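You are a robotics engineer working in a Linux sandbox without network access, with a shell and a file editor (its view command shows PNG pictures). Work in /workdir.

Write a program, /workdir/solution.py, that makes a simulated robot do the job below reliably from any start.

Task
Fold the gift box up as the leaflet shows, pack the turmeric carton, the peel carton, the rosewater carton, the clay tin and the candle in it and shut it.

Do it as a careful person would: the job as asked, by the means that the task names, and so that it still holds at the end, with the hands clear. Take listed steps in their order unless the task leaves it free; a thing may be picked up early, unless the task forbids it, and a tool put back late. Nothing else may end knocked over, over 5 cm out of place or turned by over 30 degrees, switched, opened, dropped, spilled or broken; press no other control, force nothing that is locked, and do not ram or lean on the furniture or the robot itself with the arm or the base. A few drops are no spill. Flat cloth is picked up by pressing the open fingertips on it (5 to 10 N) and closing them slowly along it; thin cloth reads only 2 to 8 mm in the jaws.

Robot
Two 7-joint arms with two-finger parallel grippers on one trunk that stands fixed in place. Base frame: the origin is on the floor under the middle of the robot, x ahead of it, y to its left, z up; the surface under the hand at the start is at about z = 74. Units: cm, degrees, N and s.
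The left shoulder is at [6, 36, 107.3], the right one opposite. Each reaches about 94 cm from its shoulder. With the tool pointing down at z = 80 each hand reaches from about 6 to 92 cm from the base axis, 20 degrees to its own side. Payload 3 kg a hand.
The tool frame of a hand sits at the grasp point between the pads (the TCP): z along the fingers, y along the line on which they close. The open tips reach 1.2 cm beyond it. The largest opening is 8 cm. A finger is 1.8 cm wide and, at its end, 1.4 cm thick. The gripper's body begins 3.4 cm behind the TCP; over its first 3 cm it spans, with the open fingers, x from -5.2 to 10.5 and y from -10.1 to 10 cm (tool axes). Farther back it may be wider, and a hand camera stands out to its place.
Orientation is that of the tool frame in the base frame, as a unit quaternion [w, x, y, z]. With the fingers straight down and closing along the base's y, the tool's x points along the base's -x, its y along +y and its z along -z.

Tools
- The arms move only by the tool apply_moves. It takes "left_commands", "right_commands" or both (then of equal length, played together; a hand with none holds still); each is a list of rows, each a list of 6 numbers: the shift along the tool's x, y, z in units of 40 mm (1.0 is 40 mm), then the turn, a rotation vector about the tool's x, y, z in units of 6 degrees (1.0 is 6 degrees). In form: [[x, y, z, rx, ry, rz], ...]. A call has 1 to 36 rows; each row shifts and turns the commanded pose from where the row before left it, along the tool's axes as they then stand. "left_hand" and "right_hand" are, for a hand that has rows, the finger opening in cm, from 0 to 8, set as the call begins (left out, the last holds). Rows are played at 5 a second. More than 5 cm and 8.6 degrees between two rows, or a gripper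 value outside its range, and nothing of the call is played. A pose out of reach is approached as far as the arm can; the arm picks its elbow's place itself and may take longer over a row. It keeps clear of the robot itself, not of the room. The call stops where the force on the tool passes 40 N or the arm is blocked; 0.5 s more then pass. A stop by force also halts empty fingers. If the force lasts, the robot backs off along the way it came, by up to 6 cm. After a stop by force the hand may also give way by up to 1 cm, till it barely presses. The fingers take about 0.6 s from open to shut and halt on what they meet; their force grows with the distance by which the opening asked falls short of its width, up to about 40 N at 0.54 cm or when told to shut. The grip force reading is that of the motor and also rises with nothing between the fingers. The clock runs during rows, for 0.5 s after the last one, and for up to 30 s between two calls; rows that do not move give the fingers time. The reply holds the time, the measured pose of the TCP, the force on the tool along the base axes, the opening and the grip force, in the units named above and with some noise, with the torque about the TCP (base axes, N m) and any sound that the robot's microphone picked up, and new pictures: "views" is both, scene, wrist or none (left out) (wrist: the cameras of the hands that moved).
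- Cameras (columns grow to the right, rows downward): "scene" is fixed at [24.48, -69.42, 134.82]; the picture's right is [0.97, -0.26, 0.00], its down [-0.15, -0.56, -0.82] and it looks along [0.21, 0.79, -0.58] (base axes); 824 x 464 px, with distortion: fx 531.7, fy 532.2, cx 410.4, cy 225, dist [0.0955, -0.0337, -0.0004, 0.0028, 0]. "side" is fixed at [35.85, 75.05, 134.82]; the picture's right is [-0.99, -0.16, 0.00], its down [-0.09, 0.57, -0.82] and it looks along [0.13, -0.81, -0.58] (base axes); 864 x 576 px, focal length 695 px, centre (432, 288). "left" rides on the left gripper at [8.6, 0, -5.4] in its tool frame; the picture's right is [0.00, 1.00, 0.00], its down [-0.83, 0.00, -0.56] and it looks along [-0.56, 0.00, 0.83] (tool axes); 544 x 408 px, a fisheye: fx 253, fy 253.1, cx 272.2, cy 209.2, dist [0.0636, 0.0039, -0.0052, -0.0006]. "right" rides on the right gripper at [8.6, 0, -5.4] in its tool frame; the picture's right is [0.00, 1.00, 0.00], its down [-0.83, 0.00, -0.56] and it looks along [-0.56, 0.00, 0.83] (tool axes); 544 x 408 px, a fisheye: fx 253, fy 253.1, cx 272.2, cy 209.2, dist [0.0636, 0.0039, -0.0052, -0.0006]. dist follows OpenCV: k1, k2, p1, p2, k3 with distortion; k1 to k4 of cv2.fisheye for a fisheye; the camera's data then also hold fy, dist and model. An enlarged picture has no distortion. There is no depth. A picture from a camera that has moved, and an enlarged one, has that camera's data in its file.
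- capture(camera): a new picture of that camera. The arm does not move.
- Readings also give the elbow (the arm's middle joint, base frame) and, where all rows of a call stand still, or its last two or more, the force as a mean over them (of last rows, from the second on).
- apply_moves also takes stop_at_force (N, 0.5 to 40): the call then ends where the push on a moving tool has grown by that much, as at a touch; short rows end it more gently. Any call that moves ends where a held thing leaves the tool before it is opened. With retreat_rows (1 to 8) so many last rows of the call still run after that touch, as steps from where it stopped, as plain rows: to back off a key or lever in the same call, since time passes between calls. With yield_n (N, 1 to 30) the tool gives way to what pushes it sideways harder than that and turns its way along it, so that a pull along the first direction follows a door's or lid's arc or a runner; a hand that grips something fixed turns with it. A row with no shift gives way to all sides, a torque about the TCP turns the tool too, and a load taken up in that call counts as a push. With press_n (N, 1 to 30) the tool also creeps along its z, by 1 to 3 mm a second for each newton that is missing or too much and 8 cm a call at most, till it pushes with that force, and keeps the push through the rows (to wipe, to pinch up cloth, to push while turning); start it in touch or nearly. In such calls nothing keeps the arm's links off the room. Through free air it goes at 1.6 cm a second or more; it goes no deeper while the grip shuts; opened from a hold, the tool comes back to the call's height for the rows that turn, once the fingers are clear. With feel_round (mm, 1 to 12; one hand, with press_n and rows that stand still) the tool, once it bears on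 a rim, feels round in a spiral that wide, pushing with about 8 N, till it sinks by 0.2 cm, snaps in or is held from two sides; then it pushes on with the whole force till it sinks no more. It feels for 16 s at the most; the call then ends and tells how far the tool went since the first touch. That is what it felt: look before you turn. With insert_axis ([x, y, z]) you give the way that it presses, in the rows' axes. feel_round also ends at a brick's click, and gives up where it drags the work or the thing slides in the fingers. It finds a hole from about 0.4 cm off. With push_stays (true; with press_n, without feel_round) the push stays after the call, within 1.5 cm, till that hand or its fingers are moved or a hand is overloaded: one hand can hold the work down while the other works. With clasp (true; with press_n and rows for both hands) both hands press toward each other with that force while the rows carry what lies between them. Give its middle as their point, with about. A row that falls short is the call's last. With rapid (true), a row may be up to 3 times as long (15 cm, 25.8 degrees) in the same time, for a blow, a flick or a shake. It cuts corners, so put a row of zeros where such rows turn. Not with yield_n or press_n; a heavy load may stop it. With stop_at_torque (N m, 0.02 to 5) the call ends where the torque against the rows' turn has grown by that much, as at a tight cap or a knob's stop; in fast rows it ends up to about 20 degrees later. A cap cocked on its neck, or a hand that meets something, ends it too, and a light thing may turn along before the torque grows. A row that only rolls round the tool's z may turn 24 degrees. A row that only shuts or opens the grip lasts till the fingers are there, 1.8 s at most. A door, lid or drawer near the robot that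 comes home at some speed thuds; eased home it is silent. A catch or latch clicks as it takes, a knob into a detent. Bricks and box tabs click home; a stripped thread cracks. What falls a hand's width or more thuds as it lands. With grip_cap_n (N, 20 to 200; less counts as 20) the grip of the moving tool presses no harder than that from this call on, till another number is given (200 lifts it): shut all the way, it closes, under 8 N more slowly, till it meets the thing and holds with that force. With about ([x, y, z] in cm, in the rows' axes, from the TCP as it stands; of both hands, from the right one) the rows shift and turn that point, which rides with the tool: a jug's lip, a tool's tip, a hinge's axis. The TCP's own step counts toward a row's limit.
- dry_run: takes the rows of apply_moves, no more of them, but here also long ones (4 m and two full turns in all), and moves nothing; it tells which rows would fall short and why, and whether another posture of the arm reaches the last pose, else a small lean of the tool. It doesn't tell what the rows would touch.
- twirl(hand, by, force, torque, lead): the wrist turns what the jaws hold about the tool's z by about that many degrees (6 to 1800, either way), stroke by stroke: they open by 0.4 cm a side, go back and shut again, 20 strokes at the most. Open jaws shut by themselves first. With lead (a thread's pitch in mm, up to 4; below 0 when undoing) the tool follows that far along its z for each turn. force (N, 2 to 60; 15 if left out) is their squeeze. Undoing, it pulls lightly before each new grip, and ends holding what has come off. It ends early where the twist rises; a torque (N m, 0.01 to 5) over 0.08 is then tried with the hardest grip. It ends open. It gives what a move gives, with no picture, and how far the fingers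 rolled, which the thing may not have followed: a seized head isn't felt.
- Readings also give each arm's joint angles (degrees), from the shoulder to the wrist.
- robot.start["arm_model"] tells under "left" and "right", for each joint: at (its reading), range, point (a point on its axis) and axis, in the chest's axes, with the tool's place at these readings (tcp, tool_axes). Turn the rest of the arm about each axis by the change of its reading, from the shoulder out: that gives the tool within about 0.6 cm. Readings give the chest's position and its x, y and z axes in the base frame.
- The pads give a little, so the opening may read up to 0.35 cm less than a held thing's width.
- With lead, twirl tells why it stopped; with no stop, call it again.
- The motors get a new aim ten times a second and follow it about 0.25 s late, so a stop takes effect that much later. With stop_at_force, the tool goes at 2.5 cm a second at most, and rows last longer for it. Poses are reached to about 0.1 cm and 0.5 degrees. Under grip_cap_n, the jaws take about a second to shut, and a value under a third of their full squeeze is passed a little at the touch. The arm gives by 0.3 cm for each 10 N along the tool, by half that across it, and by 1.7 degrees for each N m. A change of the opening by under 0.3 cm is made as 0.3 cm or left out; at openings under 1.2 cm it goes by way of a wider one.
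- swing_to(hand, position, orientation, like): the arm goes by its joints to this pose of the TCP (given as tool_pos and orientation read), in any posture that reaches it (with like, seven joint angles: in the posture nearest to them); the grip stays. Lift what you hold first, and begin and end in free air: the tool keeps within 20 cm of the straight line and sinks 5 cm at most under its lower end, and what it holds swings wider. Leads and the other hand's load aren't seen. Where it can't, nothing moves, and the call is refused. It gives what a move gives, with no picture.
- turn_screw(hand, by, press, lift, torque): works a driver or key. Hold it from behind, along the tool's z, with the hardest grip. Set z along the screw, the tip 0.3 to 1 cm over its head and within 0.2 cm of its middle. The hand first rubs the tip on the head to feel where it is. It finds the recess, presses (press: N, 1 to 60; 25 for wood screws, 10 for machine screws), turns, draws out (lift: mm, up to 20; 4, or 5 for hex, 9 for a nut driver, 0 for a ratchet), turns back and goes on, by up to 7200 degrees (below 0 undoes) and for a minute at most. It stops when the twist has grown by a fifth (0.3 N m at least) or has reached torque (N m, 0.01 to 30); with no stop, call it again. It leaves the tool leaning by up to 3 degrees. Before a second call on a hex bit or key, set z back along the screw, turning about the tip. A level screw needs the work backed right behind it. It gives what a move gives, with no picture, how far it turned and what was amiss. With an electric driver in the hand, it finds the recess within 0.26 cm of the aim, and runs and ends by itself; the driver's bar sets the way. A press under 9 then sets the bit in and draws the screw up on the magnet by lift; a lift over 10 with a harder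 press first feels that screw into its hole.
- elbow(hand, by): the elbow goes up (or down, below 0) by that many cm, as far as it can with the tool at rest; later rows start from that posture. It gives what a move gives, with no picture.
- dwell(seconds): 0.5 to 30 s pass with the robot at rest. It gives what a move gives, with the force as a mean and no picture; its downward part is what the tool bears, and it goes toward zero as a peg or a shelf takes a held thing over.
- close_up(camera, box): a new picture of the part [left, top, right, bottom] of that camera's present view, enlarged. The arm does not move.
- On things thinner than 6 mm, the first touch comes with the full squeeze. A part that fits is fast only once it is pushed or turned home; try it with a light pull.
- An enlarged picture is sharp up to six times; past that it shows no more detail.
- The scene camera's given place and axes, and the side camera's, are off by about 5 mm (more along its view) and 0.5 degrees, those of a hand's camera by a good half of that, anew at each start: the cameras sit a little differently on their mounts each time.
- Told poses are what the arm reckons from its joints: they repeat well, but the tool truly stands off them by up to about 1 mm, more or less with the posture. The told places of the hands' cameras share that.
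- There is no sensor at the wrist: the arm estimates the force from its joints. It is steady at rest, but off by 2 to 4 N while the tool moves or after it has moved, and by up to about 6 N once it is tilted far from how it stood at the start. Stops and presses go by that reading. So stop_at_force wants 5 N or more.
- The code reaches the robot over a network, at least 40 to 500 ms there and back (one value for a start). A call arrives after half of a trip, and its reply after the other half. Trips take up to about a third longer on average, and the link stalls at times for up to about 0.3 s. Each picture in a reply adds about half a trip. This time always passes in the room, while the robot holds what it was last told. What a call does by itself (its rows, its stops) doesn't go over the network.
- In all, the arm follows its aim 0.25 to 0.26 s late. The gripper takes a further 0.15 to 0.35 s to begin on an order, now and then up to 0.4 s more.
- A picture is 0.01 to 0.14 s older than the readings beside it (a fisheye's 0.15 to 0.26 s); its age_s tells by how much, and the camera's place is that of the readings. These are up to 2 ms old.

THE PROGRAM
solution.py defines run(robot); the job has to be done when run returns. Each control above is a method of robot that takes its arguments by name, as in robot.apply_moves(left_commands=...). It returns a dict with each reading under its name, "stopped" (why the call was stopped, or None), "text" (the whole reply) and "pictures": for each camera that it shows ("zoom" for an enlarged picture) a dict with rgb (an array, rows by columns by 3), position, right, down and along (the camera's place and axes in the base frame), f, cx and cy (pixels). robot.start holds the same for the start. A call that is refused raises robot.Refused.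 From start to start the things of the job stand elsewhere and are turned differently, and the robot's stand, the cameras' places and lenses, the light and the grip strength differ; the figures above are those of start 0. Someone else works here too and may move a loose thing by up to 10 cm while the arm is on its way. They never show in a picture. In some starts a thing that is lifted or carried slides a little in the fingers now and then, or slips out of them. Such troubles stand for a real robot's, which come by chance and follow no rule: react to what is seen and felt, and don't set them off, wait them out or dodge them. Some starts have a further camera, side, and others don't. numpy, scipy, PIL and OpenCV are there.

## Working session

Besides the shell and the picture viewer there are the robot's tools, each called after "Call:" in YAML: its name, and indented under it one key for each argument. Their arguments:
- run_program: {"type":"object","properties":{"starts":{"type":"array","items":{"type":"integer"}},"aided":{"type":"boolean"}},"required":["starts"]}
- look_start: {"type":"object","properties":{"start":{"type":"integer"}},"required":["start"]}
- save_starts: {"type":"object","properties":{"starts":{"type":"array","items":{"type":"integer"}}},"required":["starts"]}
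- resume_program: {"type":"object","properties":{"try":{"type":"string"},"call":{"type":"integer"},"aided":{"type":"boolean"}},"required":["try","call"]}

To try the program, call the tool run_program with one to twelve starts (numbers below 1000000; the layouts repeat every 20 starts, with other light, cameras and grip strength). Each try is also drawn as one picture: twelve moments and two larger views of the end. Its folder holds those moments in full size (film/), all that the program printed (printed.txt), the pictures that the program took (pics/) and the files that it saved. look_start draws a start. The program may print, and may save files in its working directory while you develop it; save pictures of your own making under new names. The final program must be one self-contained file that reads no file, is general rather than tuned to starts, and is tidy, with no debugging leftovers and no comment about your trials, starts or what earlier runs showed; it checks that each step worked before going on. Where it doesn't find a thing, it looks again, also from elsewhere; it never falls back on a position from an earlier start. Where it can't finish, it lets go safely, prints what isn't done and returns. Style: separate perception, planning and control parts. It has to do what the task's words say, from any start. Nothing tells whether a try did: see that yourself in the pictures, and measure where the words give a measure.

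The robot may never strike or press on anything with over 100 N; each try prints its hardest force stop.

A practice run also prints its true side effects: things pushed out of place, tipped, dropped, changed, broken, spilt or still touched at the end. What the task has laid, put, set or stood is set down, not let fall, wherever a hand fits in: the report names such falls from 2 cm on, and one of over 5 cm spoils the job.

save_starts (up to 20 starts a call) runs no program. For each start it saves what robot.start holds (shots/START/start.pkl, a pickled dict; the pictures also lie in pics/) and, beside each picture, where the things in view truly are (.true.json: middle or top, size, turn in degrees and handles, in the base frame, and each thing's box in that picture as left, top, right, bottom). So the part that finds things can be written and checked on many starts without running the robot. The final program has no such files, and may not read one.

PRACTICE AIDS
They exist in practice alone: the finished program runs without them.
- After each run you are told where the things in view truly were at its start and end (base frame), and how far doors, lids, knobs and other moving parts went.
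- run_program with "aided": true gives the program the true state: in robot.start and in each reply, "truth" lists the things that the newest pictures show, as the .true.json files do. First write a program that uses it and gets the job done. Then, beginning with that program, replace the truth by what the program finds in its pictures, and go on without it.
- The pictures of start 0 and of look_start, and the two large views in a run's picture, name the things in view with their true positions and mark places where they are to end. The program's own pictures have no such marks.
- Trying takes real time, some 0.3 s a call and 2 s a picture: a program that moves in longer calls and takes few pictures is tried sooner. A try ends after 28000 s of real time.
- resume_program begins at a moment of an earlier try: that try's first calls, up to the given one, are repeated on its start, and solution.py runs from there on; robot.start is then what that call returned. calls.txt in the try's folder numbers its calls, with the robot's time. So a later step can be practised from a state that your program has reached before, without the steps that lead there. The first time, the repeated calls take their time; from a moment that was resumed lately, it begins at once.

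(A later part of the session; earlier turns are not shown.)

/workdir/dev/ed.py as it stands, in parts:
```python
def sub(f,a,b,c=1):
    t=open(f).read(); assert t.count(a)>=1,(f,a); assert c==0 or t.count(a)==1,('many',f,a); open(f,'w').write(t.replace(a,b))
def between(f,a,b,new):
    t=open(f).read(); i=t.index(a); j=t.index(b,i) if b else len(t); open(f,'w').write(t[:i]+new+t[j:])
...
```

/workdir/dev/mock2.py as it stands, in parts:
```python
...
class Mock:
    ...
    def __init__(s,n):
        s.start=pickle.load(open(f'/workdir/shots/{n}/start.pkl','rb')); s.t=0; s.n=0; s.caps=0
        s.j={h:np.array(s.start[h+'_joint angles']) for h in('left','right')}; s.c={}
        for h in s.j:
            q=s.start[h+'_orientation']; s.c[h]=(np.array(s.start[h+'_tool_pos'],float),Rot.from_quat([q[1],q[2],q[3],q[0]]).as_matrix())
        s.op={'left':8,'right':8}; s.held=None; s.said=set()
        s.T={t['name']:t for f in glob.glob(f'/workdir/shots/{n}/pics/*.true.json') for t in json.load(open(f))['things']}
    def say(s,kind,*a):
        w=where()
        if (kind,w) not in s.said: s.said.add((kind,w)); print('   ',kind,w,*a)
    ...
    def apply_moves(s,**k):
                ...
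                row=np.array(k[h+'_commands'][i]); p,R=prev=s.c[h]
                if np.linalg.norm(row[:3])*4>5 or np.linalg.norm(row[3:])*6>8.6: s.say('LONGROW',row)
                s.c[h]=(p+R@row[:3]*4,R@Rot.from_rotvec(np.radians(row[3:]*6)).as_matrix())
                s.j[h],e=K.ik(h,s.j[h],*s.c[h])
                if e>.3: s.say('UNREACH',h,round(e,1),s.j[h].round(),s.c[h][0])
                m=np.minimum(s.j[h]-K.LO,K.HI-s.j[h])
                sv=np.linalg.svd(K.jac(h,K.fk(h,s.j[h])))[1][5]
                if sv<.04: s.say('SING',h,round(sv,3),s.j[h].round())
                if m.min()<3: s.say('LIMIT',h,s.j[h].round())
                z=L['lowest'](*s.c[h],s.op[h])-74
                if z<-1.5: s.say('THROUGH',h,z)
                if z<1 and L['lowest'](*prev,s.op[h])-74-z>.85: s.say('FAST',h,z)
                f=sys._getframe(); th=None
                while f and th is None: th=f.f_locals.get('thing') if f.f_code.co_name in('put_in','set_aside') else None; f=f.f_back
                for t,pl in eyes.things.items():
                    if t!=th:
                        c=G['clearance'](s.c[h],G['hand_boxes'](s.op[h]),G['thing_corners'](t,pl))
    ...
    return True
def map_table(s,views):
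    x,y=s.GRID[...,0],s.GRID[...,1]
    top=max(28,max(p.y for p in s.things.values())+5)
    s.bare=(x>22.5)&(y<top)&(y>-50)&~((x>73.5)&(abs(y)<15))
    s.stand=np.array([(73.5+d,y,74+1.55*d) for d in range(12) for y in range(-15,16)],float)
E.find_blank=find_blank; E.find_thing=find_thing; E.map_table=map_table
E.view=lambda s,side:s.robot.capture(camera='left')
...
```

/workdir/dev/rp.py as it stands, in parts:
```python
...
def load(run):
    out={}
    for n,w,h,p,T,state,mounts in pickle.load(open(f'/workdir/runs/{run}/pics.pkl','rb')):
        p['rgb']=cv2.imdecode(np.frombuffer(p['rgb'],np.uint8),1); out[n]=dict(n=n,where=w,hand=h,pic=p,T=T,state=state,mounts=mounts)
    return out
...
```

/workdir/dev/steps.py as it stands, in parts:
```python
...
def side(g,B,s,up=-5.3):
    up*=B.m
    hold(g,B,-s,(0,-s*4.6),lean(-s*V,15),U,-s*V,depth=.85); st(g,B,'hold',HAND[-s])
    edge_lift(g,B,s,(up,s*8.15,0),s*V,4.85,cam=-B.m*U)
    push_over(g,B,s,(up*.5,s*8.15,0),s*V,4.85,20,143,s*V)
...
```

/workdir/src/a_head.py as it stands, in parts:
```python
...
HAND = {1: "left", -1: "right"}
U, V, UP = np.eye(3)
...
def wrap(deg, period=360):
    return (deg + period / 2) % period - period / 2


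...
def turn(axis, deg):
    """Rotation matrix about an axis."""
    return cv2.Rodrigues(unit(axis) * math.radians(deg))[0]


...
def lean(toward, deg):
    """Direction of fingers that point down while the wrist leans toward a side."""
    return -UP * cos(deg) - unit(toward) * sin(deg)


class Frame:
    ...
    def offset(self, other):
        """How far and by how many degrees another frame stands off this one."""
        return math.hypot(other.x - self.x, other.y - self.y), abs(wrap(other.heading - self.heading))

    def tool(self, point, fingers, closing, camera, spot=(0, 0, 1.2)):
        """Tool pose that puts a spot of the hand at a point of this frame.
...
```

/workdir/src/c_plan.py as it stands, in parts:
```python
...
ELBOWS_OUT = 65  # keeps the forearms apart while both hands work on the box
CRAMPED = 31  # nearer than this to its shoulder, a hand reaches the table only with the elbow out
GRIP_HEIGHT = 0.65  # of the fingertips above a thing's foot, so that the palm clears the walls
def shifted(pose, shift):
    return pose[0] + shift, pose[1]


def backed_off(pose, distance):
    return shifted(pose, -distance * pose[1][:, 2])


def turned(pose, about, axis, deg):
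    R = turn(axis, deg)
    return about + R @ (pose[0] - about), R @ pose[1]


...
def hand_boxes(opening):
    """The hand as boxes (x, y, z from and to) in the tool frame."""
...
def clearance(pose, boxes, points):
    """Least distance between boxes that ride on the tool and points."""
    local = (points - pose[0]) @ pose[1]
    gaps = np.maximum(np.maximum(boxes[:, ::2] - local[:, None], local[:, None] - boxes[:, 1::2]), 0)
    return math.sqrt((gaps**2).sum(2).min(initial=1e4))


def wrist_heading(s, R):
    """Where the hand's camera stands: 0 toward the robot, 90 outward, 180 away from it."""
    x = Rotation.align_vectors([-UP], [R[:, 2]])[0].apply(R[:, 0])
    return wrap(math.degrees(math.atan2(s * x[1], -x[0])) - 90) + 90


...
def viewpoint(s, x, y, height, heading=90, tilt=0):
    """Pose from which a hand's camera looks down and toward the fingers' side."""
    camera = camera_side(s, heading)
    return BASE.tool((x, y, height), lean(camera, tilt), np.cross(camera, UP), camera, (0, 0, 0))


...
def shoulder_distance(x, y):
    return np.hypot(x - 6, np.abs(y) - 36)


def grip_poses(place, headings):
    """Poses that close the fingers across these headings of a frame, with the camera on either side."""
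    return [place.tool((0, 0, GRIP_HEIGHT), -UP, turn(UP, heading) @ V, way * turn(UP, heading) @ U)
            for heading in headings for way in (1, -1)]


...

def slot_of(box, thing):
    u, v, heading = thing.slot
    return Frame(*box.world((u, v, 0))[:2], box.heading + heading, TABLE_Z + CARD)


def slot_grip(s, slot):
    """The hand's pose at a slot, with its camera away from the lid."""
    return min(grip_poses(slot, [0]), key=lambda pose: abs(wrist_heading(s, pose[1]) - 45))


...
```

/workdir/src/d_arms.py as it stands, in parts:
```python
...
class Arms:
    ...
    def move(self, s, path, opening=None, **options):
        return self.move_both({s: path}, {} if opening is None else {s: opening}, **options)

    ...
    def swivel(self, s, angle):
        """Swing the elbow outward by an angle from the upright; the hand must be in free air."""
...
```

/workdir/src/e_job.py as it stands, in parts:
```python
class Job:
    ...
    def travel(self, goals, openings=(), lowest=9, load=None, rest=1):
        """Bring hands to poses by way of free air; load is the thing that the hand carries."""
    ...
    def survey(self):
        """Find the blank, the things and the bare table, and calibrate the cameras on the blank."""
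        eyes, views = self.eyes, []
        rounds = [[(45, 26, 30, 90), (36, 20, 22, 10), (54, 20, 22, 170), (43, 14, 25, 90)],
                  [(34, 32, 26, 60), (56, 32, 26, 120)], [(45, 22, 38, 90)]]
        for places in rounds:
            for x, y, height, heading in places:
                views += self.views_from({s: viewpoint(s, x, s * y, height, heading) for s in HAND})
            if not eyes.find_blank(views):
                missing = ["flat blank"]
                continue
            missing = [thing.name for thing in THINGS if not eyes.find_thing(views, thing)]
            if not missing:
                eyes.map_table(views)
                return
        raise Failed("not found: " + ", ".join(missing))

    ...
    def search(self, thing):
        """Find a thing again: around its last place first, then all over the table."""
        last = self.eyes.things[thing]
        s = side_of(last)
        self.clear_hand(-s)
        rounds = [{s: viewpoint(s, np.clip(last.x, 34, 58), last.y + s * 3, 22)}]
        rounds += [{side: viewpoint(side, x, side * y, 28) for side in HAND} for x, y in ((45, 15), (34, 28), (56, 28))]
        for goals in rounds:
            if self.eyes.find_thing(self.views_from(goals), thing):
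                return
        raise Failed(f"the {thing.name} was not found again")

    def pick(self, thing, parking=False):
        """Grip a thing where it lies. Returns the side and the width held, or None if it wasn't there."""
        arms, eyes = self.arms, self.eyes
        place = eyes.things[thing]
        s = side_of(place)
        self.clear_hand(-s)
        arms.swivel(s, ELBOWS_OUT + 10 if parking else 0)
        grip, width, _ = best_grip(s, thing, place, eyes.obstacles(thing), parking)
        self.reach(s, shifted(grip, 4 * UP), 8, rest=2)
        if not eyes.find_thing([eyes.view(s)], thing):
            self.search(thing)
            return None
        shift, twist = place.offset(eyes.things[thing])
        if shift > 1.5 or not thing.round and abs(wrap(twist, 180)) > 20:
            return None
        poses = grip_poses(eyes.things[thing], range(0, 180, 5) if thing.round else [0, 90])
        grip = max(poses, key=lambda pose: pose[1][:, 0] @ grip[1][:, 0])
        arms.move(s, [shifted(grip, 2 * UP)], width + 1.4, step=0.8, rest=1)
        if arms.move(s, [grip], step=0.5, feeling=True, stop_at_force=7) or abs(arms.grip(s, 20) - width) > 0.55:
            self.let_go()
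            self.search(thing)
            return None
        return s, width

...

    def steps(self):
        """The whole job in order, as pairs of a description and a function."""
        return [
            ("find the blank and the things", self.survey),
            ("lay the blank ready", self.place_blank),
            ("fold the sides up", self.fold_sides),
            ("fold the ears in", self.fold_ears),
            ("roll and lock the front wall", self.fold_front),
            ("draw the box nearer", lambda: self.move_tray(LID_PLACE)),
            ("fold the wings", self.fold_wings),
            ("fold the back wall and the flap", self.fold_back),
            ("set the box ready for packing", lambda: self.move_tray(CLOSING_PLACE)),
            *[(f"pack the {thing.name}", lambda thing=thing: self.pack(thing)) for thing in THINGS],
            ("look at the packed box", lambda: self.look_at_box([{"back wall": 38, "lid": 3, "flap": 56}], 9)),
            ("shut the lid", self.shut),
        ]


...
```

Call:
run_program:
  starts: [3,0]
  aided: true

```text
start 3: the program ran to its end; ended at 955 s after 397 calls; force stops 0; side effects: none; picture: runs/058_start3/film.png
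truly, at the start (base frame, cm): gift box middle [45.1, -0.8, 74.1], turned -96.0 degrees; turmeric carton middle [51.7, 15.2, 74.9], turned -16.0 degrees; gift box inside top [45.3, -0.8, 74.3], turned -96.0 degrees; peel carton middle [40.9, 24.1, 74.9], turned 159.0 degrees; rosewater carton middle [50.3, 22.2, 74.9], turned 11.0 degrees; clay tin middle [43.6, -24.2, 74.8], turned 99.0 degrees; candle middle [56.2, -21.9, 74.8], turned -135.0 degrees; gift box left side middle [46.2, 9.8, 74.1], turned to -0.0 degrees (shut 90.0, open 0.0); gift box left front ear middle [36.3, 10.7, 74.1], turned to -0.0 degrees (shut 90.0, open 0.0); gift box left back ear middle [55.9, 8.8, 74.1], turned to 0.0 degrees (shut 90.0, open 0.0); gift box right back ear middle [53.8, -12.2, 74.1], turned to 0.0 degrees (shut 90.0, open 0.0); gift box right side middle [44.1, -11.3, 74.1], turned to -0.0 degrees (shut 90.0, open 0.0); gift box right lid wing middle [63.5, -12.2, 74.1], turned to 0.0 degrees (shut 90.0, open 0.0); gift box right front ear middle [34.2, -10.3, 74.1], turned to -0.0 degrees (shut 90.0, open 0.0); gift box left lid wing middle [65.4, 6.8, 74.1], turned to 0.0 degrees (shut 90.0, open 0.0); gift box front wall middle [35.4, 0.2, 74.1], turned to -0.0 degrees (shut 90.0, open 0.0)
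truly, at the end (base frame, cm): gift box middle [45.0, 2.1, 74.1], turned -108.0 degrees; turmeric carton middle [43.5, 5.6, 75.2], turned -18.0 degrees; gift box inside top [45.2, 2.0, 74.3], turned -108.0 degrees; peel carton middle [49.2, 3.9, 75.2], turned 162.0 degrees; rosewater carton middle [44.6, -1.2, 75.2], turned -108.0 degrees; clay tin middle [41.1, 0.2, 75.1], turned 32.0 degrees; gift box left lid wing middle [47.8, 9.2, 77.3], turned to 92.8 degrees (shut 90.0, open 0.0); gift box left side middle [47.6, 9.8, 76.6], turned to 89.3 degrees (shut 90.0, open 0.0); gift box right back ear middle [50.1, -5.4, 76.6], turned to 89.4 degrees (shut 90.0, open 0.0); gift box right lid wing middle [43.0, -5.3, 77.3], turned to 93.3 degrees (shut 90.0, open 0.0); gift box right side middle [42.5, -5.7, 76.6], turned to 89.0 degrees (shut 90.0, open 0.0); gift box lid middle [45.7, 1.8, 79.2], turned to 91.0 degrees (shut 90.0, open 0.0); gift box left front ear middle [39.9, 9.3, 76.6], turned to 89.6 degrees (shut 90.0, open 0.0); gift box left back ear middle [53.5, 5.0, 76.6], turned to 89.4 degrees (shut 90.0, open 0.0); gift box wall top middle [38.3, 4.3, 79.0], turned to 81.7 degrees (shut 90.0, open 0.0); gift box lid flap middle [39.1, 4.0, 77.4], turned to 88.3 degrees (shut 90.0, open 0.0)
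truly, parts that move: gift box left side turns from 90 (shut) to 0 (open) degrees: -0 at the start, -0 to 150.9 on the way, 89.3 at the end; gift box left front ear turns from 90 (shut) to 0 (open) degrees: -0 at the start, -45.3 to 147.2 on the way, 89.6 at the end; gift box left back ear turns from 90 (shut) to 0 (open) degrees: 0 at the start, -45.3 to 147 on the way, 89.4 at the end; gift box right back ear turns from 90 (shut) to 0 (open) degrees: 0 at the start, -42.3 to 147.8 on the way, 89.4 at the end; gift box right side turns from 90 (shut) to 0 (open) degrees: -0 at the start, -0 to 150.1 on the way, 89 at the end; gift box right lid wing turns from 90 (shut) to 0 (open) degrees: 0 at the start, 0 to 160.3 on the way, 93.3 at the end; gift box right front ear turns from 90 (shut) to 0 (open) degrees: -0 at the start, -42.4 to 148.4 on the way, 89.6 at the end; gift box left lid wing turns from 90 (shut) to 0 (open) degrees: 0 at the start, 0 to 159 on the way, 92.8 at the end
The box is folded, packed and shut.
calls 397 time None

start 0: the program ran to its end; ended at 755 s after 310 calls; force stops 0; side effects: none; picture: runs/058_start0/film.png
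truly, at the start (base frame, cm): gift box middle [40.2, -0.8, 74.1], turned -72.0 degrees; turmeric carton middle [46.2, 22.1, 74.9], turned 153.0 degrees; gift box inside top [40.4, -0.7, 74.3], turned -72.0 degrees; peel carton middle [37.5, 28.2, 74.9], turned -155.0 degrees; rosewater carton middle [64.0, 24.2, 74.9], turned -172.0 degrees; clay tin middle [29.1, -24.7, 74.8], turned 159.0 degrees; candle middle [38.3, -23.6, 74.8], turned -138.0 degrees; gift box left lid wing middle [55.7, 14.3, 74.1], turned to 0.0 degrees (shut 90.0, open 0.0); gift box left back ear middle [46.2, 12.3, 74.1], turned to 0.0 degrees (shut 90.0, open 0.0); gift box right back ear middle [52.8, -7.8, 74.1], turned to 0.0 degrees (shut 90.0, open 0.0); gift box lid middle [58.4, 5.2, 74.1], turned to 0.0 degrees (shut 90.0, open 0.0); gift box right side middle [43.5, -10.8, 74.1], turned to -0.0 degrees (shut 90.0, open 0.0); gift box left side middle [36.9, 9.2, 74.1], turned to -0.0 degrees (shut 90.0, open 0.0); gift box lid flap middle [66.8, 7.9, 74.1], turned to 0.0 degrees (shut 90.0, open 0.0); gift box back wall middle [49.6, 2.3, 74.1], turned to -0.0 degrees (shut 90.0, open 0.0); gift box right lid wing middle [61.6, -3.8, 74.1], turned to 0.0 degrees (shut 90.0, open 0.0)
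truly, at the end (base frame, cm): gift box middle [45.0, 2.0, 74.1], turned -108.0 degrees; turmeric carton middle [43.5, 5.8, 75.2], turned 162.0 degrees; gift box inside top [45.2, 2.0, 74.3], turned -108.0 degrees; peel carton middle [49.2, 3.8, 75.2], turned 162.0 degrees; rosewater carton middle [44.7, -0.8, 75.2], turned 72.0 degrees; clay tin middle [29.1, -24.7, 74.8], turned 159.0 degrees; candle middle [38.3, -23.6, 74.8], turned -138.0 degrees; gift box left side middle [47.5, 9.8, 76.6], turned to 88.9 degrees (shut 90.0, open 0.0); gift box left front ear middle [39.8, 9.2, 76.6], turned to 89.6 degrees (shut 90.0, open 0.0); gift box right side middle [42.5, -5.8, 76.6], turned to 88.9 degrees (shut 90.0, open 0.0); gift box wall top middle [38.2, 4.2, 79.0], turned to 80.9 degrees (shut 90.0, open 0.0); gift box right front ear middle [36.6, -0.8, 76.6], turned to 89.6 degrees (shut 90.0, open 0.0); gift box inner wall middle [38.6, 4.1, 76.7], turned to 98.1 degrees (shut 90.0, open 0.0); gift box front wall middle [37.9, 4.3, 76.6], turned to 89.5 degrees (shut 90.0, open 0.0); gift box left back ear middle [53.6, 5.1, 76.6], turned to 84.7 degrees (shut 90.0, open 0.0); gift box left lid wing middle [62.3, 4.5, 83.0], turned to 94.1 degrees (shut 90.0, open 0.0)
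truly, parts that move: gift box left lid wing turns from 90 (shut) to 0 (open) degrees: 0 at the start, 0 to 159.5 on the way, 94.1 at the end; gift box left back ear turns from 90 (shut) to 0 (open) degrees: 0 at the start, -37.5 to 146.4 on the way, 84.7 at the end; gift box right back ear turns from 90 (shut) to 0 (open) degrees: 0 at the start, -41.8 to 147.5 on the way, 85.3 at the end; gift box lid turns from 90 (shut) to 0 (open) degrees: 0 at the start, -0.2 to 11.4 on the way, 0 at the end; gift box right side turns from 90 (shut) to 0 (open) degrees: -0 at the start, -0 to 150 on the way, 88.9 at the end; gift box left side turns from 90 (shut) to 0 (open) degrees: -0 at the start, -0 to 148.9 on the way, 88.9 at the end; gift box lid flap turns from 90 (shut) to 0 (open) degrees: 0 at the start, 0 to 104.9 on the way, 57 at the end; gift box back wall turns from 90 (shut) to 0 (open) degrees: -0 at the start, -0.3 to 38.5 on the way, 38.1 at the end
  [288] let go: a move was cut short (right hand out of reach, approached as far as the arm can: row 8 (row 8: the arm would meet the robot's body; short by 2.6 cm and 2.0 degrees))
  [292] let go: a move was cut short (right hand out of reach, approached as far as the arm can: row 3 (row 3: the arm would meet the robot's body; short by 1.7 cm and 1.0 degrees))
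  [295] let go: a move was cut short (right hand out of reach, approached as far as the arm can: row 3 (row 3: the arm would meet the robot's body; short by 3.3 cm and 1.0 degrees))
  [298] let go: a move was cut short (right hand out of reach, approached as far as the arm can: row 3 (row 3: the arm would meet the robot's body; short by 3.6 cm and 1.0 degrees))
  [301] let go: a move was cut short (right hand out of reach, approached as far as the arm can: row 2 (row 2: the arm would meet the robot's body; short by 1.0 cm and 0.0 degrees))
  [304] let go: a move was cut short (right hand out of reach, approached as far as the arm can: row 2 (row 2: the arm would meet the robot's body; short by 1.0 cm and 0.0 degrees))
  [307] let go: a move was cut short (right hand out of reach, approached as far as the arm can: row 2 (row 2: the arm would meet the robot's body; short by 1.0 cm and 0.0 degrees))
  [310] let go: a move was cut short (right hand out of reach, approached as far as the arm can: row 2 (row 2: the arm would meet the robot's body; short by 1.0 cm and 0.0 degrees))
  [310] let go: packing the clay tin: a move was cut short (right hand out of reach, approached as far as the arm can: row 2 (row 2: the arm would meet the robot's body; short by 1.0 cm and 0.0 degrees))
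Stopped: packing the clay tin: a move was cut short (right hand out of reach, approached as far as the arm can: row 2 (row 2: the arm would meet the robot's body; short by 1.0 cm and 0.0 degrees)). Not done: pack the clay tin; pack the candle; look at the packed box; shut the lid
calls 310 time 755.3
```

View /workdir/runs/058_start3/film.png

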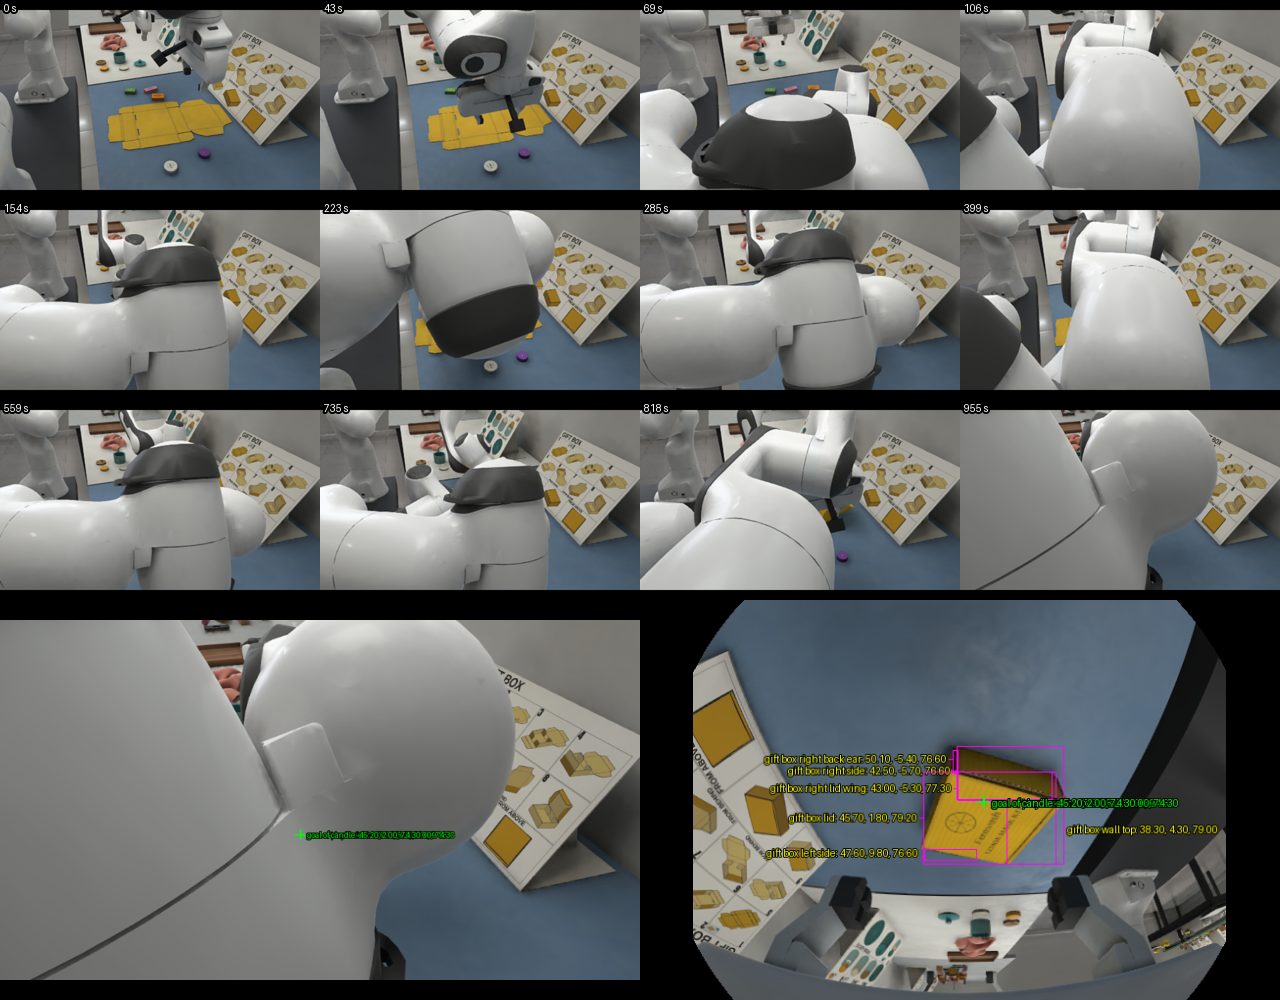

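```bash
cd /workdir; grep -E "^==|SEE|LETGO|FAILED|THING" runs/058_start3/log.txt | cut -c1-210 | sed 's/ carton//'
```

```text
== 0 find the blank and the things (after call 0)
   SEE 1.9s box(45.1 -0.8 -5.5) err(0.03 -0.01)0.5 misfit 0.0000
   THING turmeric True (51.6 15.1 -16.9) err(-0.11 -0.08)-1
   THING peel True (40.8 24.1 158.8) err(-0.14 -0.01)-0
   THING rosewater True (50.2 22.2 12.2) err(-0.14 0.03)1
   THING clay tin True (43.7 -24.3 20.8) err(0.07 -0.07)-78
   THING candle True (56.2 -22.0 -1.5) err(-0.03 -0.13)-46
== 1 lay the blank ready (after call 12)
   THING turmeric True (51.6 15.1 165.0) err(-0.12 -0.07)1
   THING turmeric True (60.9 20.0 165.4) err(-0.05 0.00)0
   THING candle True (56.1 -22.0 0.5) err(-0.06 -0.11)-44
   THING candle True (55.0 -23.0 6.3) err(0.00 -0.03)-39
   SEE 0.1s box(38.9 -1.8 -5.1) err(-0.06 -0.07)-0.1 misfit 0.0013
   SEE 0.1s box(40.2 -1.5 -6.0) err(-0.01 -0.06)0.0 misfit 0.0001
== 2 fold the sides up (after call 64)
   SEE 0.1s box(40.3 -1.5 -6.5) err(0.01 -0.09)0.5 misfit 0.0000 ls=91/88 lfe=-22/-22 lbe=-22/-22
   SEE 0.1s box(40.3 -1.4 -6.1) err(-0.06 -0.02)-0.1 misfit 0.0000 ls=91/88 lfe=-23/-22 lbe=-22/-22 rs=90/88 rfe=-20/-20 rbe=-21/-20
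== 3 fold the ears in (after call 110)
   SEE 0.1s box(40.3 -1.5 -5.9) err(-0.07 -0.10)0.1 misfit 0.0001 ls=88/86 lfe=86/85 lbe=85/85 rs=90/88 rfe=-20/-20 rbe=-20/-20
   SEE 0.1s box(40.4 -1.6 -5.7) err(-0.02 -0.06)0.3 misfit 0.0000 ls=88/86 lfe=86/85 lbe=86/85 rs=87/84 rfe=85/86 rbe=88/86
== 4 roll and lock the front wall (after call 156)
   SEE 0.1s box(40.5 -1.7 -5.4) err(0.05 -0.01)0.6 misfit 0.0018 fw=38/39 iw=3/1 ls=91/89 lfe=86/85 lbe=86/85 rs=87/84 rfe=85/86 rbe=88/86
   SEE 0.1s box(40.5 -2.1 -5.4) err(-0.05 -0.10)0.6 misfit 0.0000 fw=90/90 wt=80/79 iw=98/100 ls=93/89 lfe=86/90 lbe=85/85 rs=91/89 rfe=83/90 rbe=88/85
== 5 draw the box nearer (after call 195)
   SEE 0.1s box(35.0 -1.0 -5.8) err(0.01 -0.09)0.2 misfit 0.0000 fw=90/90 wt=79/80 iw=98/99 ls=92/89 lfe=86/90 lbe=86/85 rs=92/89 rfe=83/90 rbe=88/85
== 6 fold the wings (after call 206)
   SEE 0.5s box(35.1 -1.0 -6.4) err(0.03 -0.15)0.6 misfit 0.0001 fw=89/90 wt=79/80 iw=98/99 ls=92/89 lfe=86/90 lbe=86/85 rs=91/89 rfe=83/90 rbe=89/85
   SEE 0.1s box(35.2 -0.8 -6.8) err(0.02 -0.04)0.2 misfit 0.0001 fw=89/90 wt=80/80 iw=98/99 ls=92/89 lfe=86/90 lbe=86/84 lw=98/94 rs=91/89 rfe=83/90 rbe=89/85
   SEE 0.1s box(35.3 -1.0 -6.4) err(0.01 -0.06)0.6 misfit 0.0001 fw=90/90 wt=80/80 iw=98/99 ls=92/89 lfe=86/90 lbe=86/84 lw=97/94 rs=91/89 rfe=83/90 rbe=90/85 rw=98/95
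== 7 fold the back wall and the flap (after call 274)
   SEE 0.1s box(35.3 -0.9 -6.0) err(-0.01 -0.11)-0.0 misfit 0.0028 fw=90/90 wt=79/81 iw=98/98 bw=39/38 f=59/57 ls=92/89 lfe=86/90 lbe=86/85 lw=100/94 rs=91/89 rfe=83/90 rbe=89/86 rw=99/94
== 8 set the box ready for packing (after call 299)
   SEE 0.2s box(45.0 2.0 -18.0) err(0.07 -0.11)-0.0 misfit 0.0084 fw=89/90 wt=79/82 iw=98/97 bw=38/38 f=60/57 ls=92/89 lfe=86/90 lbe=86/85 lw=100/94 rs=91/89 rfe=81/90 rbe=89/86 rw=98/94
== 9 pack the turmeric (after call 310)
   THING turmeric True (60.9 20.0 165.1) err(-0.13 -0.04)0
   THING turmeric True (43.6 5.5 162.3) err(0.06 -0.18)0
== 10 pack the peel (after call 325)
   THING peel True (40.8 24.1 158.8) err(-0.12 -0.00)-0
   THING peel True (49.2 3.8 -17.6) err(-0.04 -0.11)0
== 11 pack the rosewater (after call 338)
   THING rosewater True (50.2 22.1 -168.8) err(-0.12 -0.05)0
   THING rosewater True (44.5 -1.2 72.2) err(-0.14 -0.02)0
== 12 pack the clay tin (after call 351)
   THING clay tin True (43.5 -24.3 4.5) err(-0.08 -0.06)85
   THING clay tin True (41.1 0.2 8.6) err(0.02 -0.06)-23
== 13 pack the candle (after call 366)
   THING candle True (55.0 -23.1 -3.4) err(-0.04 -0.06)-48
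   THING candle True (48.4 -2.2 -10.2) err(0.19 -0.10)14
== 14 look at the packed box (after call 379)
   SEE 0.2s box(45.0 2.0 -18.1) err(-0.01 -0.15)-0.1 misfit 0.0095 fw=89/90 wt=79/82 iw=98/97 bw=38/38 f=61/57 ls=92/89 lfe=86/90 lbe=86/85 lw=100/94 rs=91/89 rfe=81/90 rbe=90/86 rw=98/94
== 15 shut the lid (after call 382)
   SEE 0.1s box(45.0 2.0 -17.9) err(0.02 -0.11)0.1 misfit 0.0000 fw=90/90 wt=80/82 iw=98/97 bw=88/38 lid=91/91 f=88/88 ls=93/89 lfe=86/90 lbe=86/89 lw=100/93 rs=92/89 rfe=83/90 rbe=90/89 rw=98/93
```

```bash
cd /workdir && ./lg 058_start0 280 296 | cut -c1-200; python3 - <<'E'
import pickle,numpy as np
C=pickle.load(open('runs/058_start0/calls.pkl','rb'))
for n,name,w,k,r in C:
    if 280<=n<=292 and 'right_joint angles' in r: print(n,name,w,r['right_tool_pos'],r['right_joint angles'],r['right_elbow'], k.get('like'))
for run in ('058_start0','058_start3'):
  C=pickle.load(open(f'runs/{run}/calls.pkl','rb'))
  for h,cam in (('right',(24.48,-69.42,134.82)),('left',(35.85,75.05,134.82))):
    d=[(np.linalg.norm(np.array(r[h+'_elbow'])-cam),n,r[h+'_elbow']) for n,name,w,k,r in C if h+'_elbow' in r]
    print(run,h,sorted(d)[:2], 'max|y|',max(abs(x[2][1]) for x in d),'min z',min(x[2][2] for x in d))
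E
```

```text
[280 702s] carry:1196 L t(-.98 19.12 3.53) e(.03 .08 -.02) F(1 0 1) o2.3 | rosewater(50.0 20.5 77.8)y73t0
   STAYED True .0s misfit .0382
[282 706s] carry:1196 L t(.58 -2.86 6.84) e(-.06 .10 -.01) F(1 0 1) o2.3 | rosewater(44.6 -.8 81.1)y72t0
[283 710s] set_down:1211 L t(.63 -2.83 .96) e(-.02 .13 .16) F(1 0 2) o2.3 | rosewater(44.7 -.8 75.2)y72t0 stopped in row 17 (left hand): changed by as much as was asked
[284 713s] set_down:1213 L t(.63 -2.83 7.42) e(0 0 -.04) F(0 -1 1) o3.01 |
[285 715s] set_down:1215 L t(.62 -3.03 9.97) e(-.03 -.07 .02) F(2 0 1) o7.95 |
   THING rosewater carton True (44.9 -.9 72.1) err(.15 -.09)0
== 12 pack the clay tin (after call 286)
[287 718s] clear_hand:1148 L t(-8.57 23.32 21.88) e(.05 .05 .06) F(-0 -0 1) o7.95 |
[288 721s] pick:1172 R t(-3.26 -29.69 11.24) e(3.66 .57 6.59) F(-2 2 1) o7.98 | right hand out of reach, approached as far as the arm can: row 8 (row 8: the arm would meet the robot's body; short by 2
   LETGO Failed("a move was cut short (right hand out of reach, approached as far as the arm can: row 8 (row 8: the arm would meet the robot's body; short by 2.6 cm and 2.0 degrees))")
[289 724s] let_go:1071 R t(-3.20 -29.91 16.28) e(0 -.02 .04) F(-1 -1 -0) o7.98 |
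[290 725s] swivel:1007 R t(-3.21 -29.93 21.85) e(0 -.04 .05) F(-1 -0 -0) o7.98 |
[291 727s] swivel:1009 R t(-3.21 -29.91 21.81) e(-.01 -.01 .01) F(-0 1 0) o7.98 |
[292 729s] pick:1172 R t(-4.68 -30 16.40) e(2.24 .28 11.75) F(1 0 1) o7.98 | right hand out of reach, approached as far as the arm can: row 3 (row 3: the arm would meet the robot's body; short by 1.7 
   LETGO Failed("a move was cut short (right hand out of reach, approached as far as the arm can: row 3 (row 3: the arm would meet the robot's body; short by 1.7 cm and 1.0 degrees))")
[293 731s] let_go:1071 R t(-4.67 -30.15 21.49) e(-.03 -.02 .09) F(-0 1 0) o7.98 |
[294 733s] swivel:1009 R t(-4.68 -30.10 21.42) e(-.04 .03 .02) F(-2 0 0) o7.98 |
[295 735s] pick:1172 R t(-5.23 -30.22 17.86) e(1.69 .07 13.21) F(-3 1 0) o7.98 | right hand out of reach, approached as far as the arm can: row 3 (row 3: the arm would meet the robot's body; short by 
   LETGO Failed("a move was cut short (right hand out of reach, approached as far as the arm can: row 3 (row 3: the arm would meet the robot's body; short by 3.3 cm and 1.0 degrees))")
[296 737s] let_go:1071 R t(-5.26 -30.27 22.85) e(-.07 .05 -.01) F(-1 1 1) o7.98 |
280 apply_moves carry:1196<put_in [43.9, -26.95, 96.99] [-93.4, 75.2, 104.4, 150.8, -65.1, 75.4, -32.5] [12.21, -66.49, 117.31] None
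282 apply_moves carry:1196<put_in [43.89, -26.96, 96.99] [-93.4, 75.2, 104.4, 150.8, -65.0, 75.4, -32.5] [12.21, -66.49, 117.31] None
283 apply_moves set_down:1211<put_in [43.9, -26.94, 96.99] [-93.4, 75.2, 104.4, 150.7, -65.0, 75.4, -32.5] [12.21, -66.49, 117.31] None
284 apply_moves set_down:1213<put_in [43.9, -26.94, 96.99] [-93.4, 75.2, 104.4, 150.7, -65.0, 75.4, -32.5] [12.21, -66.49, 117.31] None
285 apply_moves set_down:1215<put_in [43.9, -26.93, 96.99] [-93.4, 75.2, 104.4, 150.7, -65.0, 75.4, -32.5] [12.21, -66.41, 117.29] None
287 apply_moves clear_hand:1148<pick [43.89, -26.94, 96.99] [-93.4, 75.2, 104.4, 150.7, -65.0, 75.4, -32.5] [12.21, -66.41, 117.39] None
288 apply_moves pick:1172<set_aside [32.72, -25.28, 86.44] [-112.1, 28.8, 115.6, 173.2, -51.9, 30.2, -47.5] [8.3, -50.0, 136.7] None
289 apply_moves let_go:1071<_lg [32.71, -25.51, 91.48] [-118.2, 44.6, 124.4, 172.8, -48.3, 46.9, -49.2] [3.1, -55.9, 133.1] None
290 apply_moves swivel:1007<pick [32.7, -25.53, 97.05] [-120.1, 54.9, 133.0, 170.0, -40.9, 60.0, -51.0] [-0.09, -58.6, 130.1] None
291 swing_to swivel:1009<pick [32.7, -25.5, 97.01] [-100.6, 79.8, 115.7, 166.7, -61.9, 83.4, -34.6] [7.69, -67.3, 116.4] [-80, 75, 105, 148, -75, 68.75, -16.19548263980144]
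292 apply_moves pick:1172<set_aside [31.28, -25.12, 91.6] [-114.3, 51.2, 121.1, 173.7, -53.8, 53.5, -44.8] [3.4, -58.92, 130.41] None
058_start0 right [(np.float64(14.459951590513702), 207, [19.1, -59.49, 125.79]), (np.float64(14.459951590513702), 210, [19.1, -59.49, 125.79])] max|y| 67.41 min z 111.11
058_start0 left [(np.float64(23.672652998766317), 212, [23.21, 57.9, 124.5]), (np.float64(23.704037630749742), 187, [23.12, 57.99, 124.39])] max|y| 64.29 min z 109.4
058_start3 right [(np.float64(14.460684631095436), 272, [19.4, -59.59, 125.51]), (np.float64(14.460684631095436), 275, [19.4, -59.59, 125.51])] max|y| 66.69 min z 108.0
058_start3 left [(np.float64(23.68587342700285), 229, [23.22, 57.99, 124.31]), (np.float64(23.68587342700285), 230, [23.22, 57.99, 124.31])] max|y| 65.9 min z 109.39
```

```bash
cd /workdir && cat dev/ed.py && cp -r src src_058 && cat > /tmp/e1.py <<'E'
exec(open('/workdir/dev/ed.py').read())
between(P,'def grip_poses(','def slot_of(','''def grip_poses(place, heading, tilt=0):
    """Poses that close the fingers across a heading of a frame, with the camera on either side."""
    along, across, _ = turn(UP, heading).T
    return [place.tool((0, 0, GRIP_HEIGHT), lean(along, tilt), across, way * along) for way in (1, -1)]


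def best_grip(s, thing, place, obstacles, parking=False):
    """The roomiest way to take a thing: its pose, the width gripped and the room that the hand has.

    For parking, a carton may also be taken by its ends, and the hand may lean away from the shoulder.
    """
    widths = dict.fromkeys(range(0, 180, 15) if thing.round else [0], thing.width)
    if parking and not thing.round:
        widths[90] = thing.length
    rated = []
    for heading, width in widths.items():
        for tilt in (0, 15, -15, 28, -28) if parking else [0]:
            for pose in grip_poses(place, heading, tilt):
                twist = abs(wrist_heading(s, pose[1]) - 50)
                room = clearance(pose, hand_boxes(width + 1.4), obstacles)
                cramp = max(0, CRAMPED + 2 - shoulder_distance(*backed_off(pose, 21)[0][:2]))
                rating = min(room, 1.5) - twist / 300 - 0.2 * (width - thing.width) - abs(tilt) / 100 - 0.15 * cramp
                if twist < 125:
                    rated.append((rating, pose, width, room))
    return max(rated, key=lambda entry: entry[0])[1:]


''')
sub(P,'grip_poses(slot, [0])','grip_poses(slot, 0)')
sub(P,'CRAMPED = 31  # nearer than this to its shoulder, a hand reaches the table only with the elbow out','CRAMPED = 32  # nearer than this to its shoulder, a hand reaches the table only if it leans')
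sub(J,'arms.swivel(s, ELBOWS_OUT + 10 if parking else 0)','arms.swivel(s, 0)')
between(J,'        shift, twist = place.offset(eyes.things[thing])\n','        arms.move(s, [shifted(grip, 2 * UP)], width + 1.4','''        seen = eyes.things[thing]
        twist = 0 if thing.round else wrap(seen.heading - place.heading, 180)
        if place.offset(seen)[0] > 1.5 or abs(twist) > 20:
            return None
        grip = shifted(turned(grip, place.origin, UP, twist), seen.origin - place.origin)
''')
sub(J,'np.clip(last.x, 34, 58)','np.clip(last.x, 40, 58)')
sub(J,'((45, 15), (34, 28), (56, 28))','((45, 15), (40, 30), (56, 28))')
sub(J,'[(34, 32, 26, 60), (56, 32, 26, 120)]','[(40, 32, 26, 20), (56, 32, 26, 120)]')
sub(J,'''    def steps(self):''','''    def withdraw(self):
        self.travel({s: viewpoint(s, 48, s * 26, 28) for s in HAND})
        for s in HAND:
            self.arms.swivel(s, 0)

    def steps(self):''')
sub(J,'''            ("shut the lid", self.shut),
''','''            ("shut the lid", self.shut),
            ("take the hands away", self.withdraw),
''')
M='/workdir/dev/mock2.py'
sub(M,"                if m.min()<3: s.say","                if s.j[h][3]>167: s.say('TIGHT',h,s.j[h].round())\n                if m.min()<3: s.say")
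sub(M,"def map_table(s,views):\n","def map_table(s,views):\n    for f in sorted(glob.glob(f'/workdir/runs/*_start{s.robot.num}/ckpt.pkl'))[::-1]:\n        c=pickle.load(open(f,'rb')).get(1)\n        if c and 'bare' in c and np.shape(c['bare'])==s.bare.shape: s.bare=np.array(c['bare']); s.stand=np.array(c['stand']).reshape(-1,3); return\n    print('    (fake map)')\n")
sub(M,"s.t=0; s.n=0; s.caps=0","s.t=0; s.n=0; s.caps=0; s.num=n")
E
python3 /tmp/e1.py && nproc && (for s in $(seq 0 19); do echo $s; done | xargs -P 8 -I{} sh -c 'python3 dev/mock2.py {} > /tmp/mock_{}.txt 2>&1'); for s in $(seq 0 19); do cat /tmp/mock_$s.txt | grep -v "The box is folded" | sed 's/ carton//; s/    aside/ |/' | tr '\n' ' ' | cut -c1-520; echo; done
```

```text
def sub(f,a,b,c=1):
    t=open(f).read(); assert t.count(a)>=1,(f,a); assert c==0 or t.count(a)==1,('many',f,a); open(f,'w').write(t.replace(a,b))
def between(f,a,b,new):
    t=open(f).read(); i=t.index(a); j=t.index(b,i) if b else len(t); open(f,'w').write(t[:i]+new+t[j:])
H,S,P,A,J=[f'/workdir/src/{n}.py' for n in('a_head','b_see','c_plan','d_arms','e_job')]
2
start 0     TIGHT pick:1176<put_in<pack left [ 35.  -3. -22. 169.  -4.  13.  42.]     TIGHT pick:1185<put_in<pack left [ 31.   8. -12. 167.  19.   5.  25.]  | clay tin 29 -25 -> 40 -33     calls 272 pictures 66 time 762 

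start 1  | peel 33 26 -> 38 24     calls 274 pictures 66 time 768 

start 2     TIGHT carry:1200<set_aside<make_room left [  4.   4.  20. 167.  -9.   9.  69.]  | turmeric 32 10 -> 40 33  | peel 33 20 -> 57 26  | clay tin 40 -24 -> 40 -33  | candle 52 -22 -> 55 -31     calls 326 pictures 81 time 901 

start 3  | turmeric 52 15 -> 62 20  | candle 56 -22 -> 55 -23     calls 284 pictures 68 time 787 

start 4  | turmeric 55 16 -> 59 21  | clay tin 56 -21 -> 56 -24  | candle 32 -18 -> 37 -21     calls 293 pictures 70 time 800 

start 5  | rosewater 30 16 -> 60 27  | clay tin 50 -20 -> 49 -23  | candle 62 -22 -> 61 -25  | peel 35 24 -> 38 24     calls 304 pictures 72 time 830 

start 6  | turmeric 29 17 -> 50 19  | peel 64 6 -> 62 20     calls 283 pictures 68 time 788 

start 7  | turmeric 45 10 -> 54 21  | rosewater 31 10 -> 49 25     TIGHT pick:1176<put_in<pack right [ 17.  -4. -17. 167.  -4.  17. -34.]     calls 287 pictures 68 time 799 

start 8  | peel 43 24 -> 43 27  | rosewater 52 16 -> 54 27  | clay tin 48 -29 -> 48 -33  | candle 39 -21 -> 40 -39     STAND carry:1200<set_aside<put_in left 0.65     STAND set_down:1215<set_aside<put_in left 0.38     STAND set_down:1217<set_aside<put_in left 0.0  | turmeric 29 23 -> 61 33     SING pick:1176<put_in<pack right 0.038 [ 41.  -1. -46. 166.  -2.  14. -55.]     SING carry:1200<put_in<pack right 0.038 [ 92.   6. -56. 159.  17.  18.  38.]     calls 337 pictures 83 time 920 

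start 9  | rosewater 64 12 -> 62 20  | clay tin 29 -19 -> 41 -22  | turmeric 32 30 -> 39 27  | candle 34 -29 -> 39 -27     calls 304 pictures 72 time 830 

start 10  | clay tin 30 -17 -> 40 -31  | rosewater 32 24 -> 38 24     calls 285 pictures 68 time 790 

start 11     TIGHT pick:1176<set_aside<make_room right [ 19.  -5.  28. 167.   8.  18. -19.]  | clay tin 29 -12 -> 37 -22  | candle 52 -18 -> 52 -23     calls 285 pictures 68 time 794 

start 12  | peel 34 10 -> 43 24  | rosewater 52 17 -> 53 20  | turmeric 32 24 -> 58 28  | candle 33 -39 -> 40 -39     calls 303 pictures 72 time 827 

start 13  | turmeric 36 18 -> 37 20     calls 275 pictures 66 time 771 

start 14     (fake map)  | turmeric 65 15 -> 62 20     THING push_over:1282<fold<fold_flap left peel 0.77  | clay tin 30 -24 -> 40 -37     calls 285 pictures 68 time 794 

start 15     (fake map) Stopped: setting the rosewater aside: there is no free place for the rosewater carton. Not done: lay the blank ready; fold the sides up; fold the ears in; roll and lock the front wall; draw the box nearer; fold the wings; fold the back wall and the flap; set the box ready for packing; pack the turmeric carton; pack the peel carton; pack the rosewater carton; pack the clay tin; pack the candle; look at the packed box; shut the lid; take the hands away     calls 4 pictures 8 time 16 

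start 16     (fake map)  | clay tin 42 -10 -> 42 -22  | candle 63 -19 -> 61 -25  | rosewater 33 36 -> 40 37     calls 293 pictures 70 time 812 

start 17     TIGHT pick:1176<set_aside<make_room left [ 23.  -5.  22. 168.   3.  32.  -5.]  | turmeric 26 17 -> 42 28  | clay tin 44 -16 -> 44 -22     TIGHT pick:1176<set_aside<put_in left [ 20.  -4.   3. 167. -39.  39. -24.]  | peel 32 30 -> 39 27     calls 297 pictures 70 time 816 

start 18     (fake map)  | rosewater 31 28 -> 38 24  | candle 31 -29 -> 39 -27     calls 286 pictures 68 time 797 

start 19     (fake map)  | peel 42 17 -> 41 20  | rosewater 28 13 -> 50 19  | candle 68 -19 -> 62 -26     calls 295 pictures 70 time 815 
```

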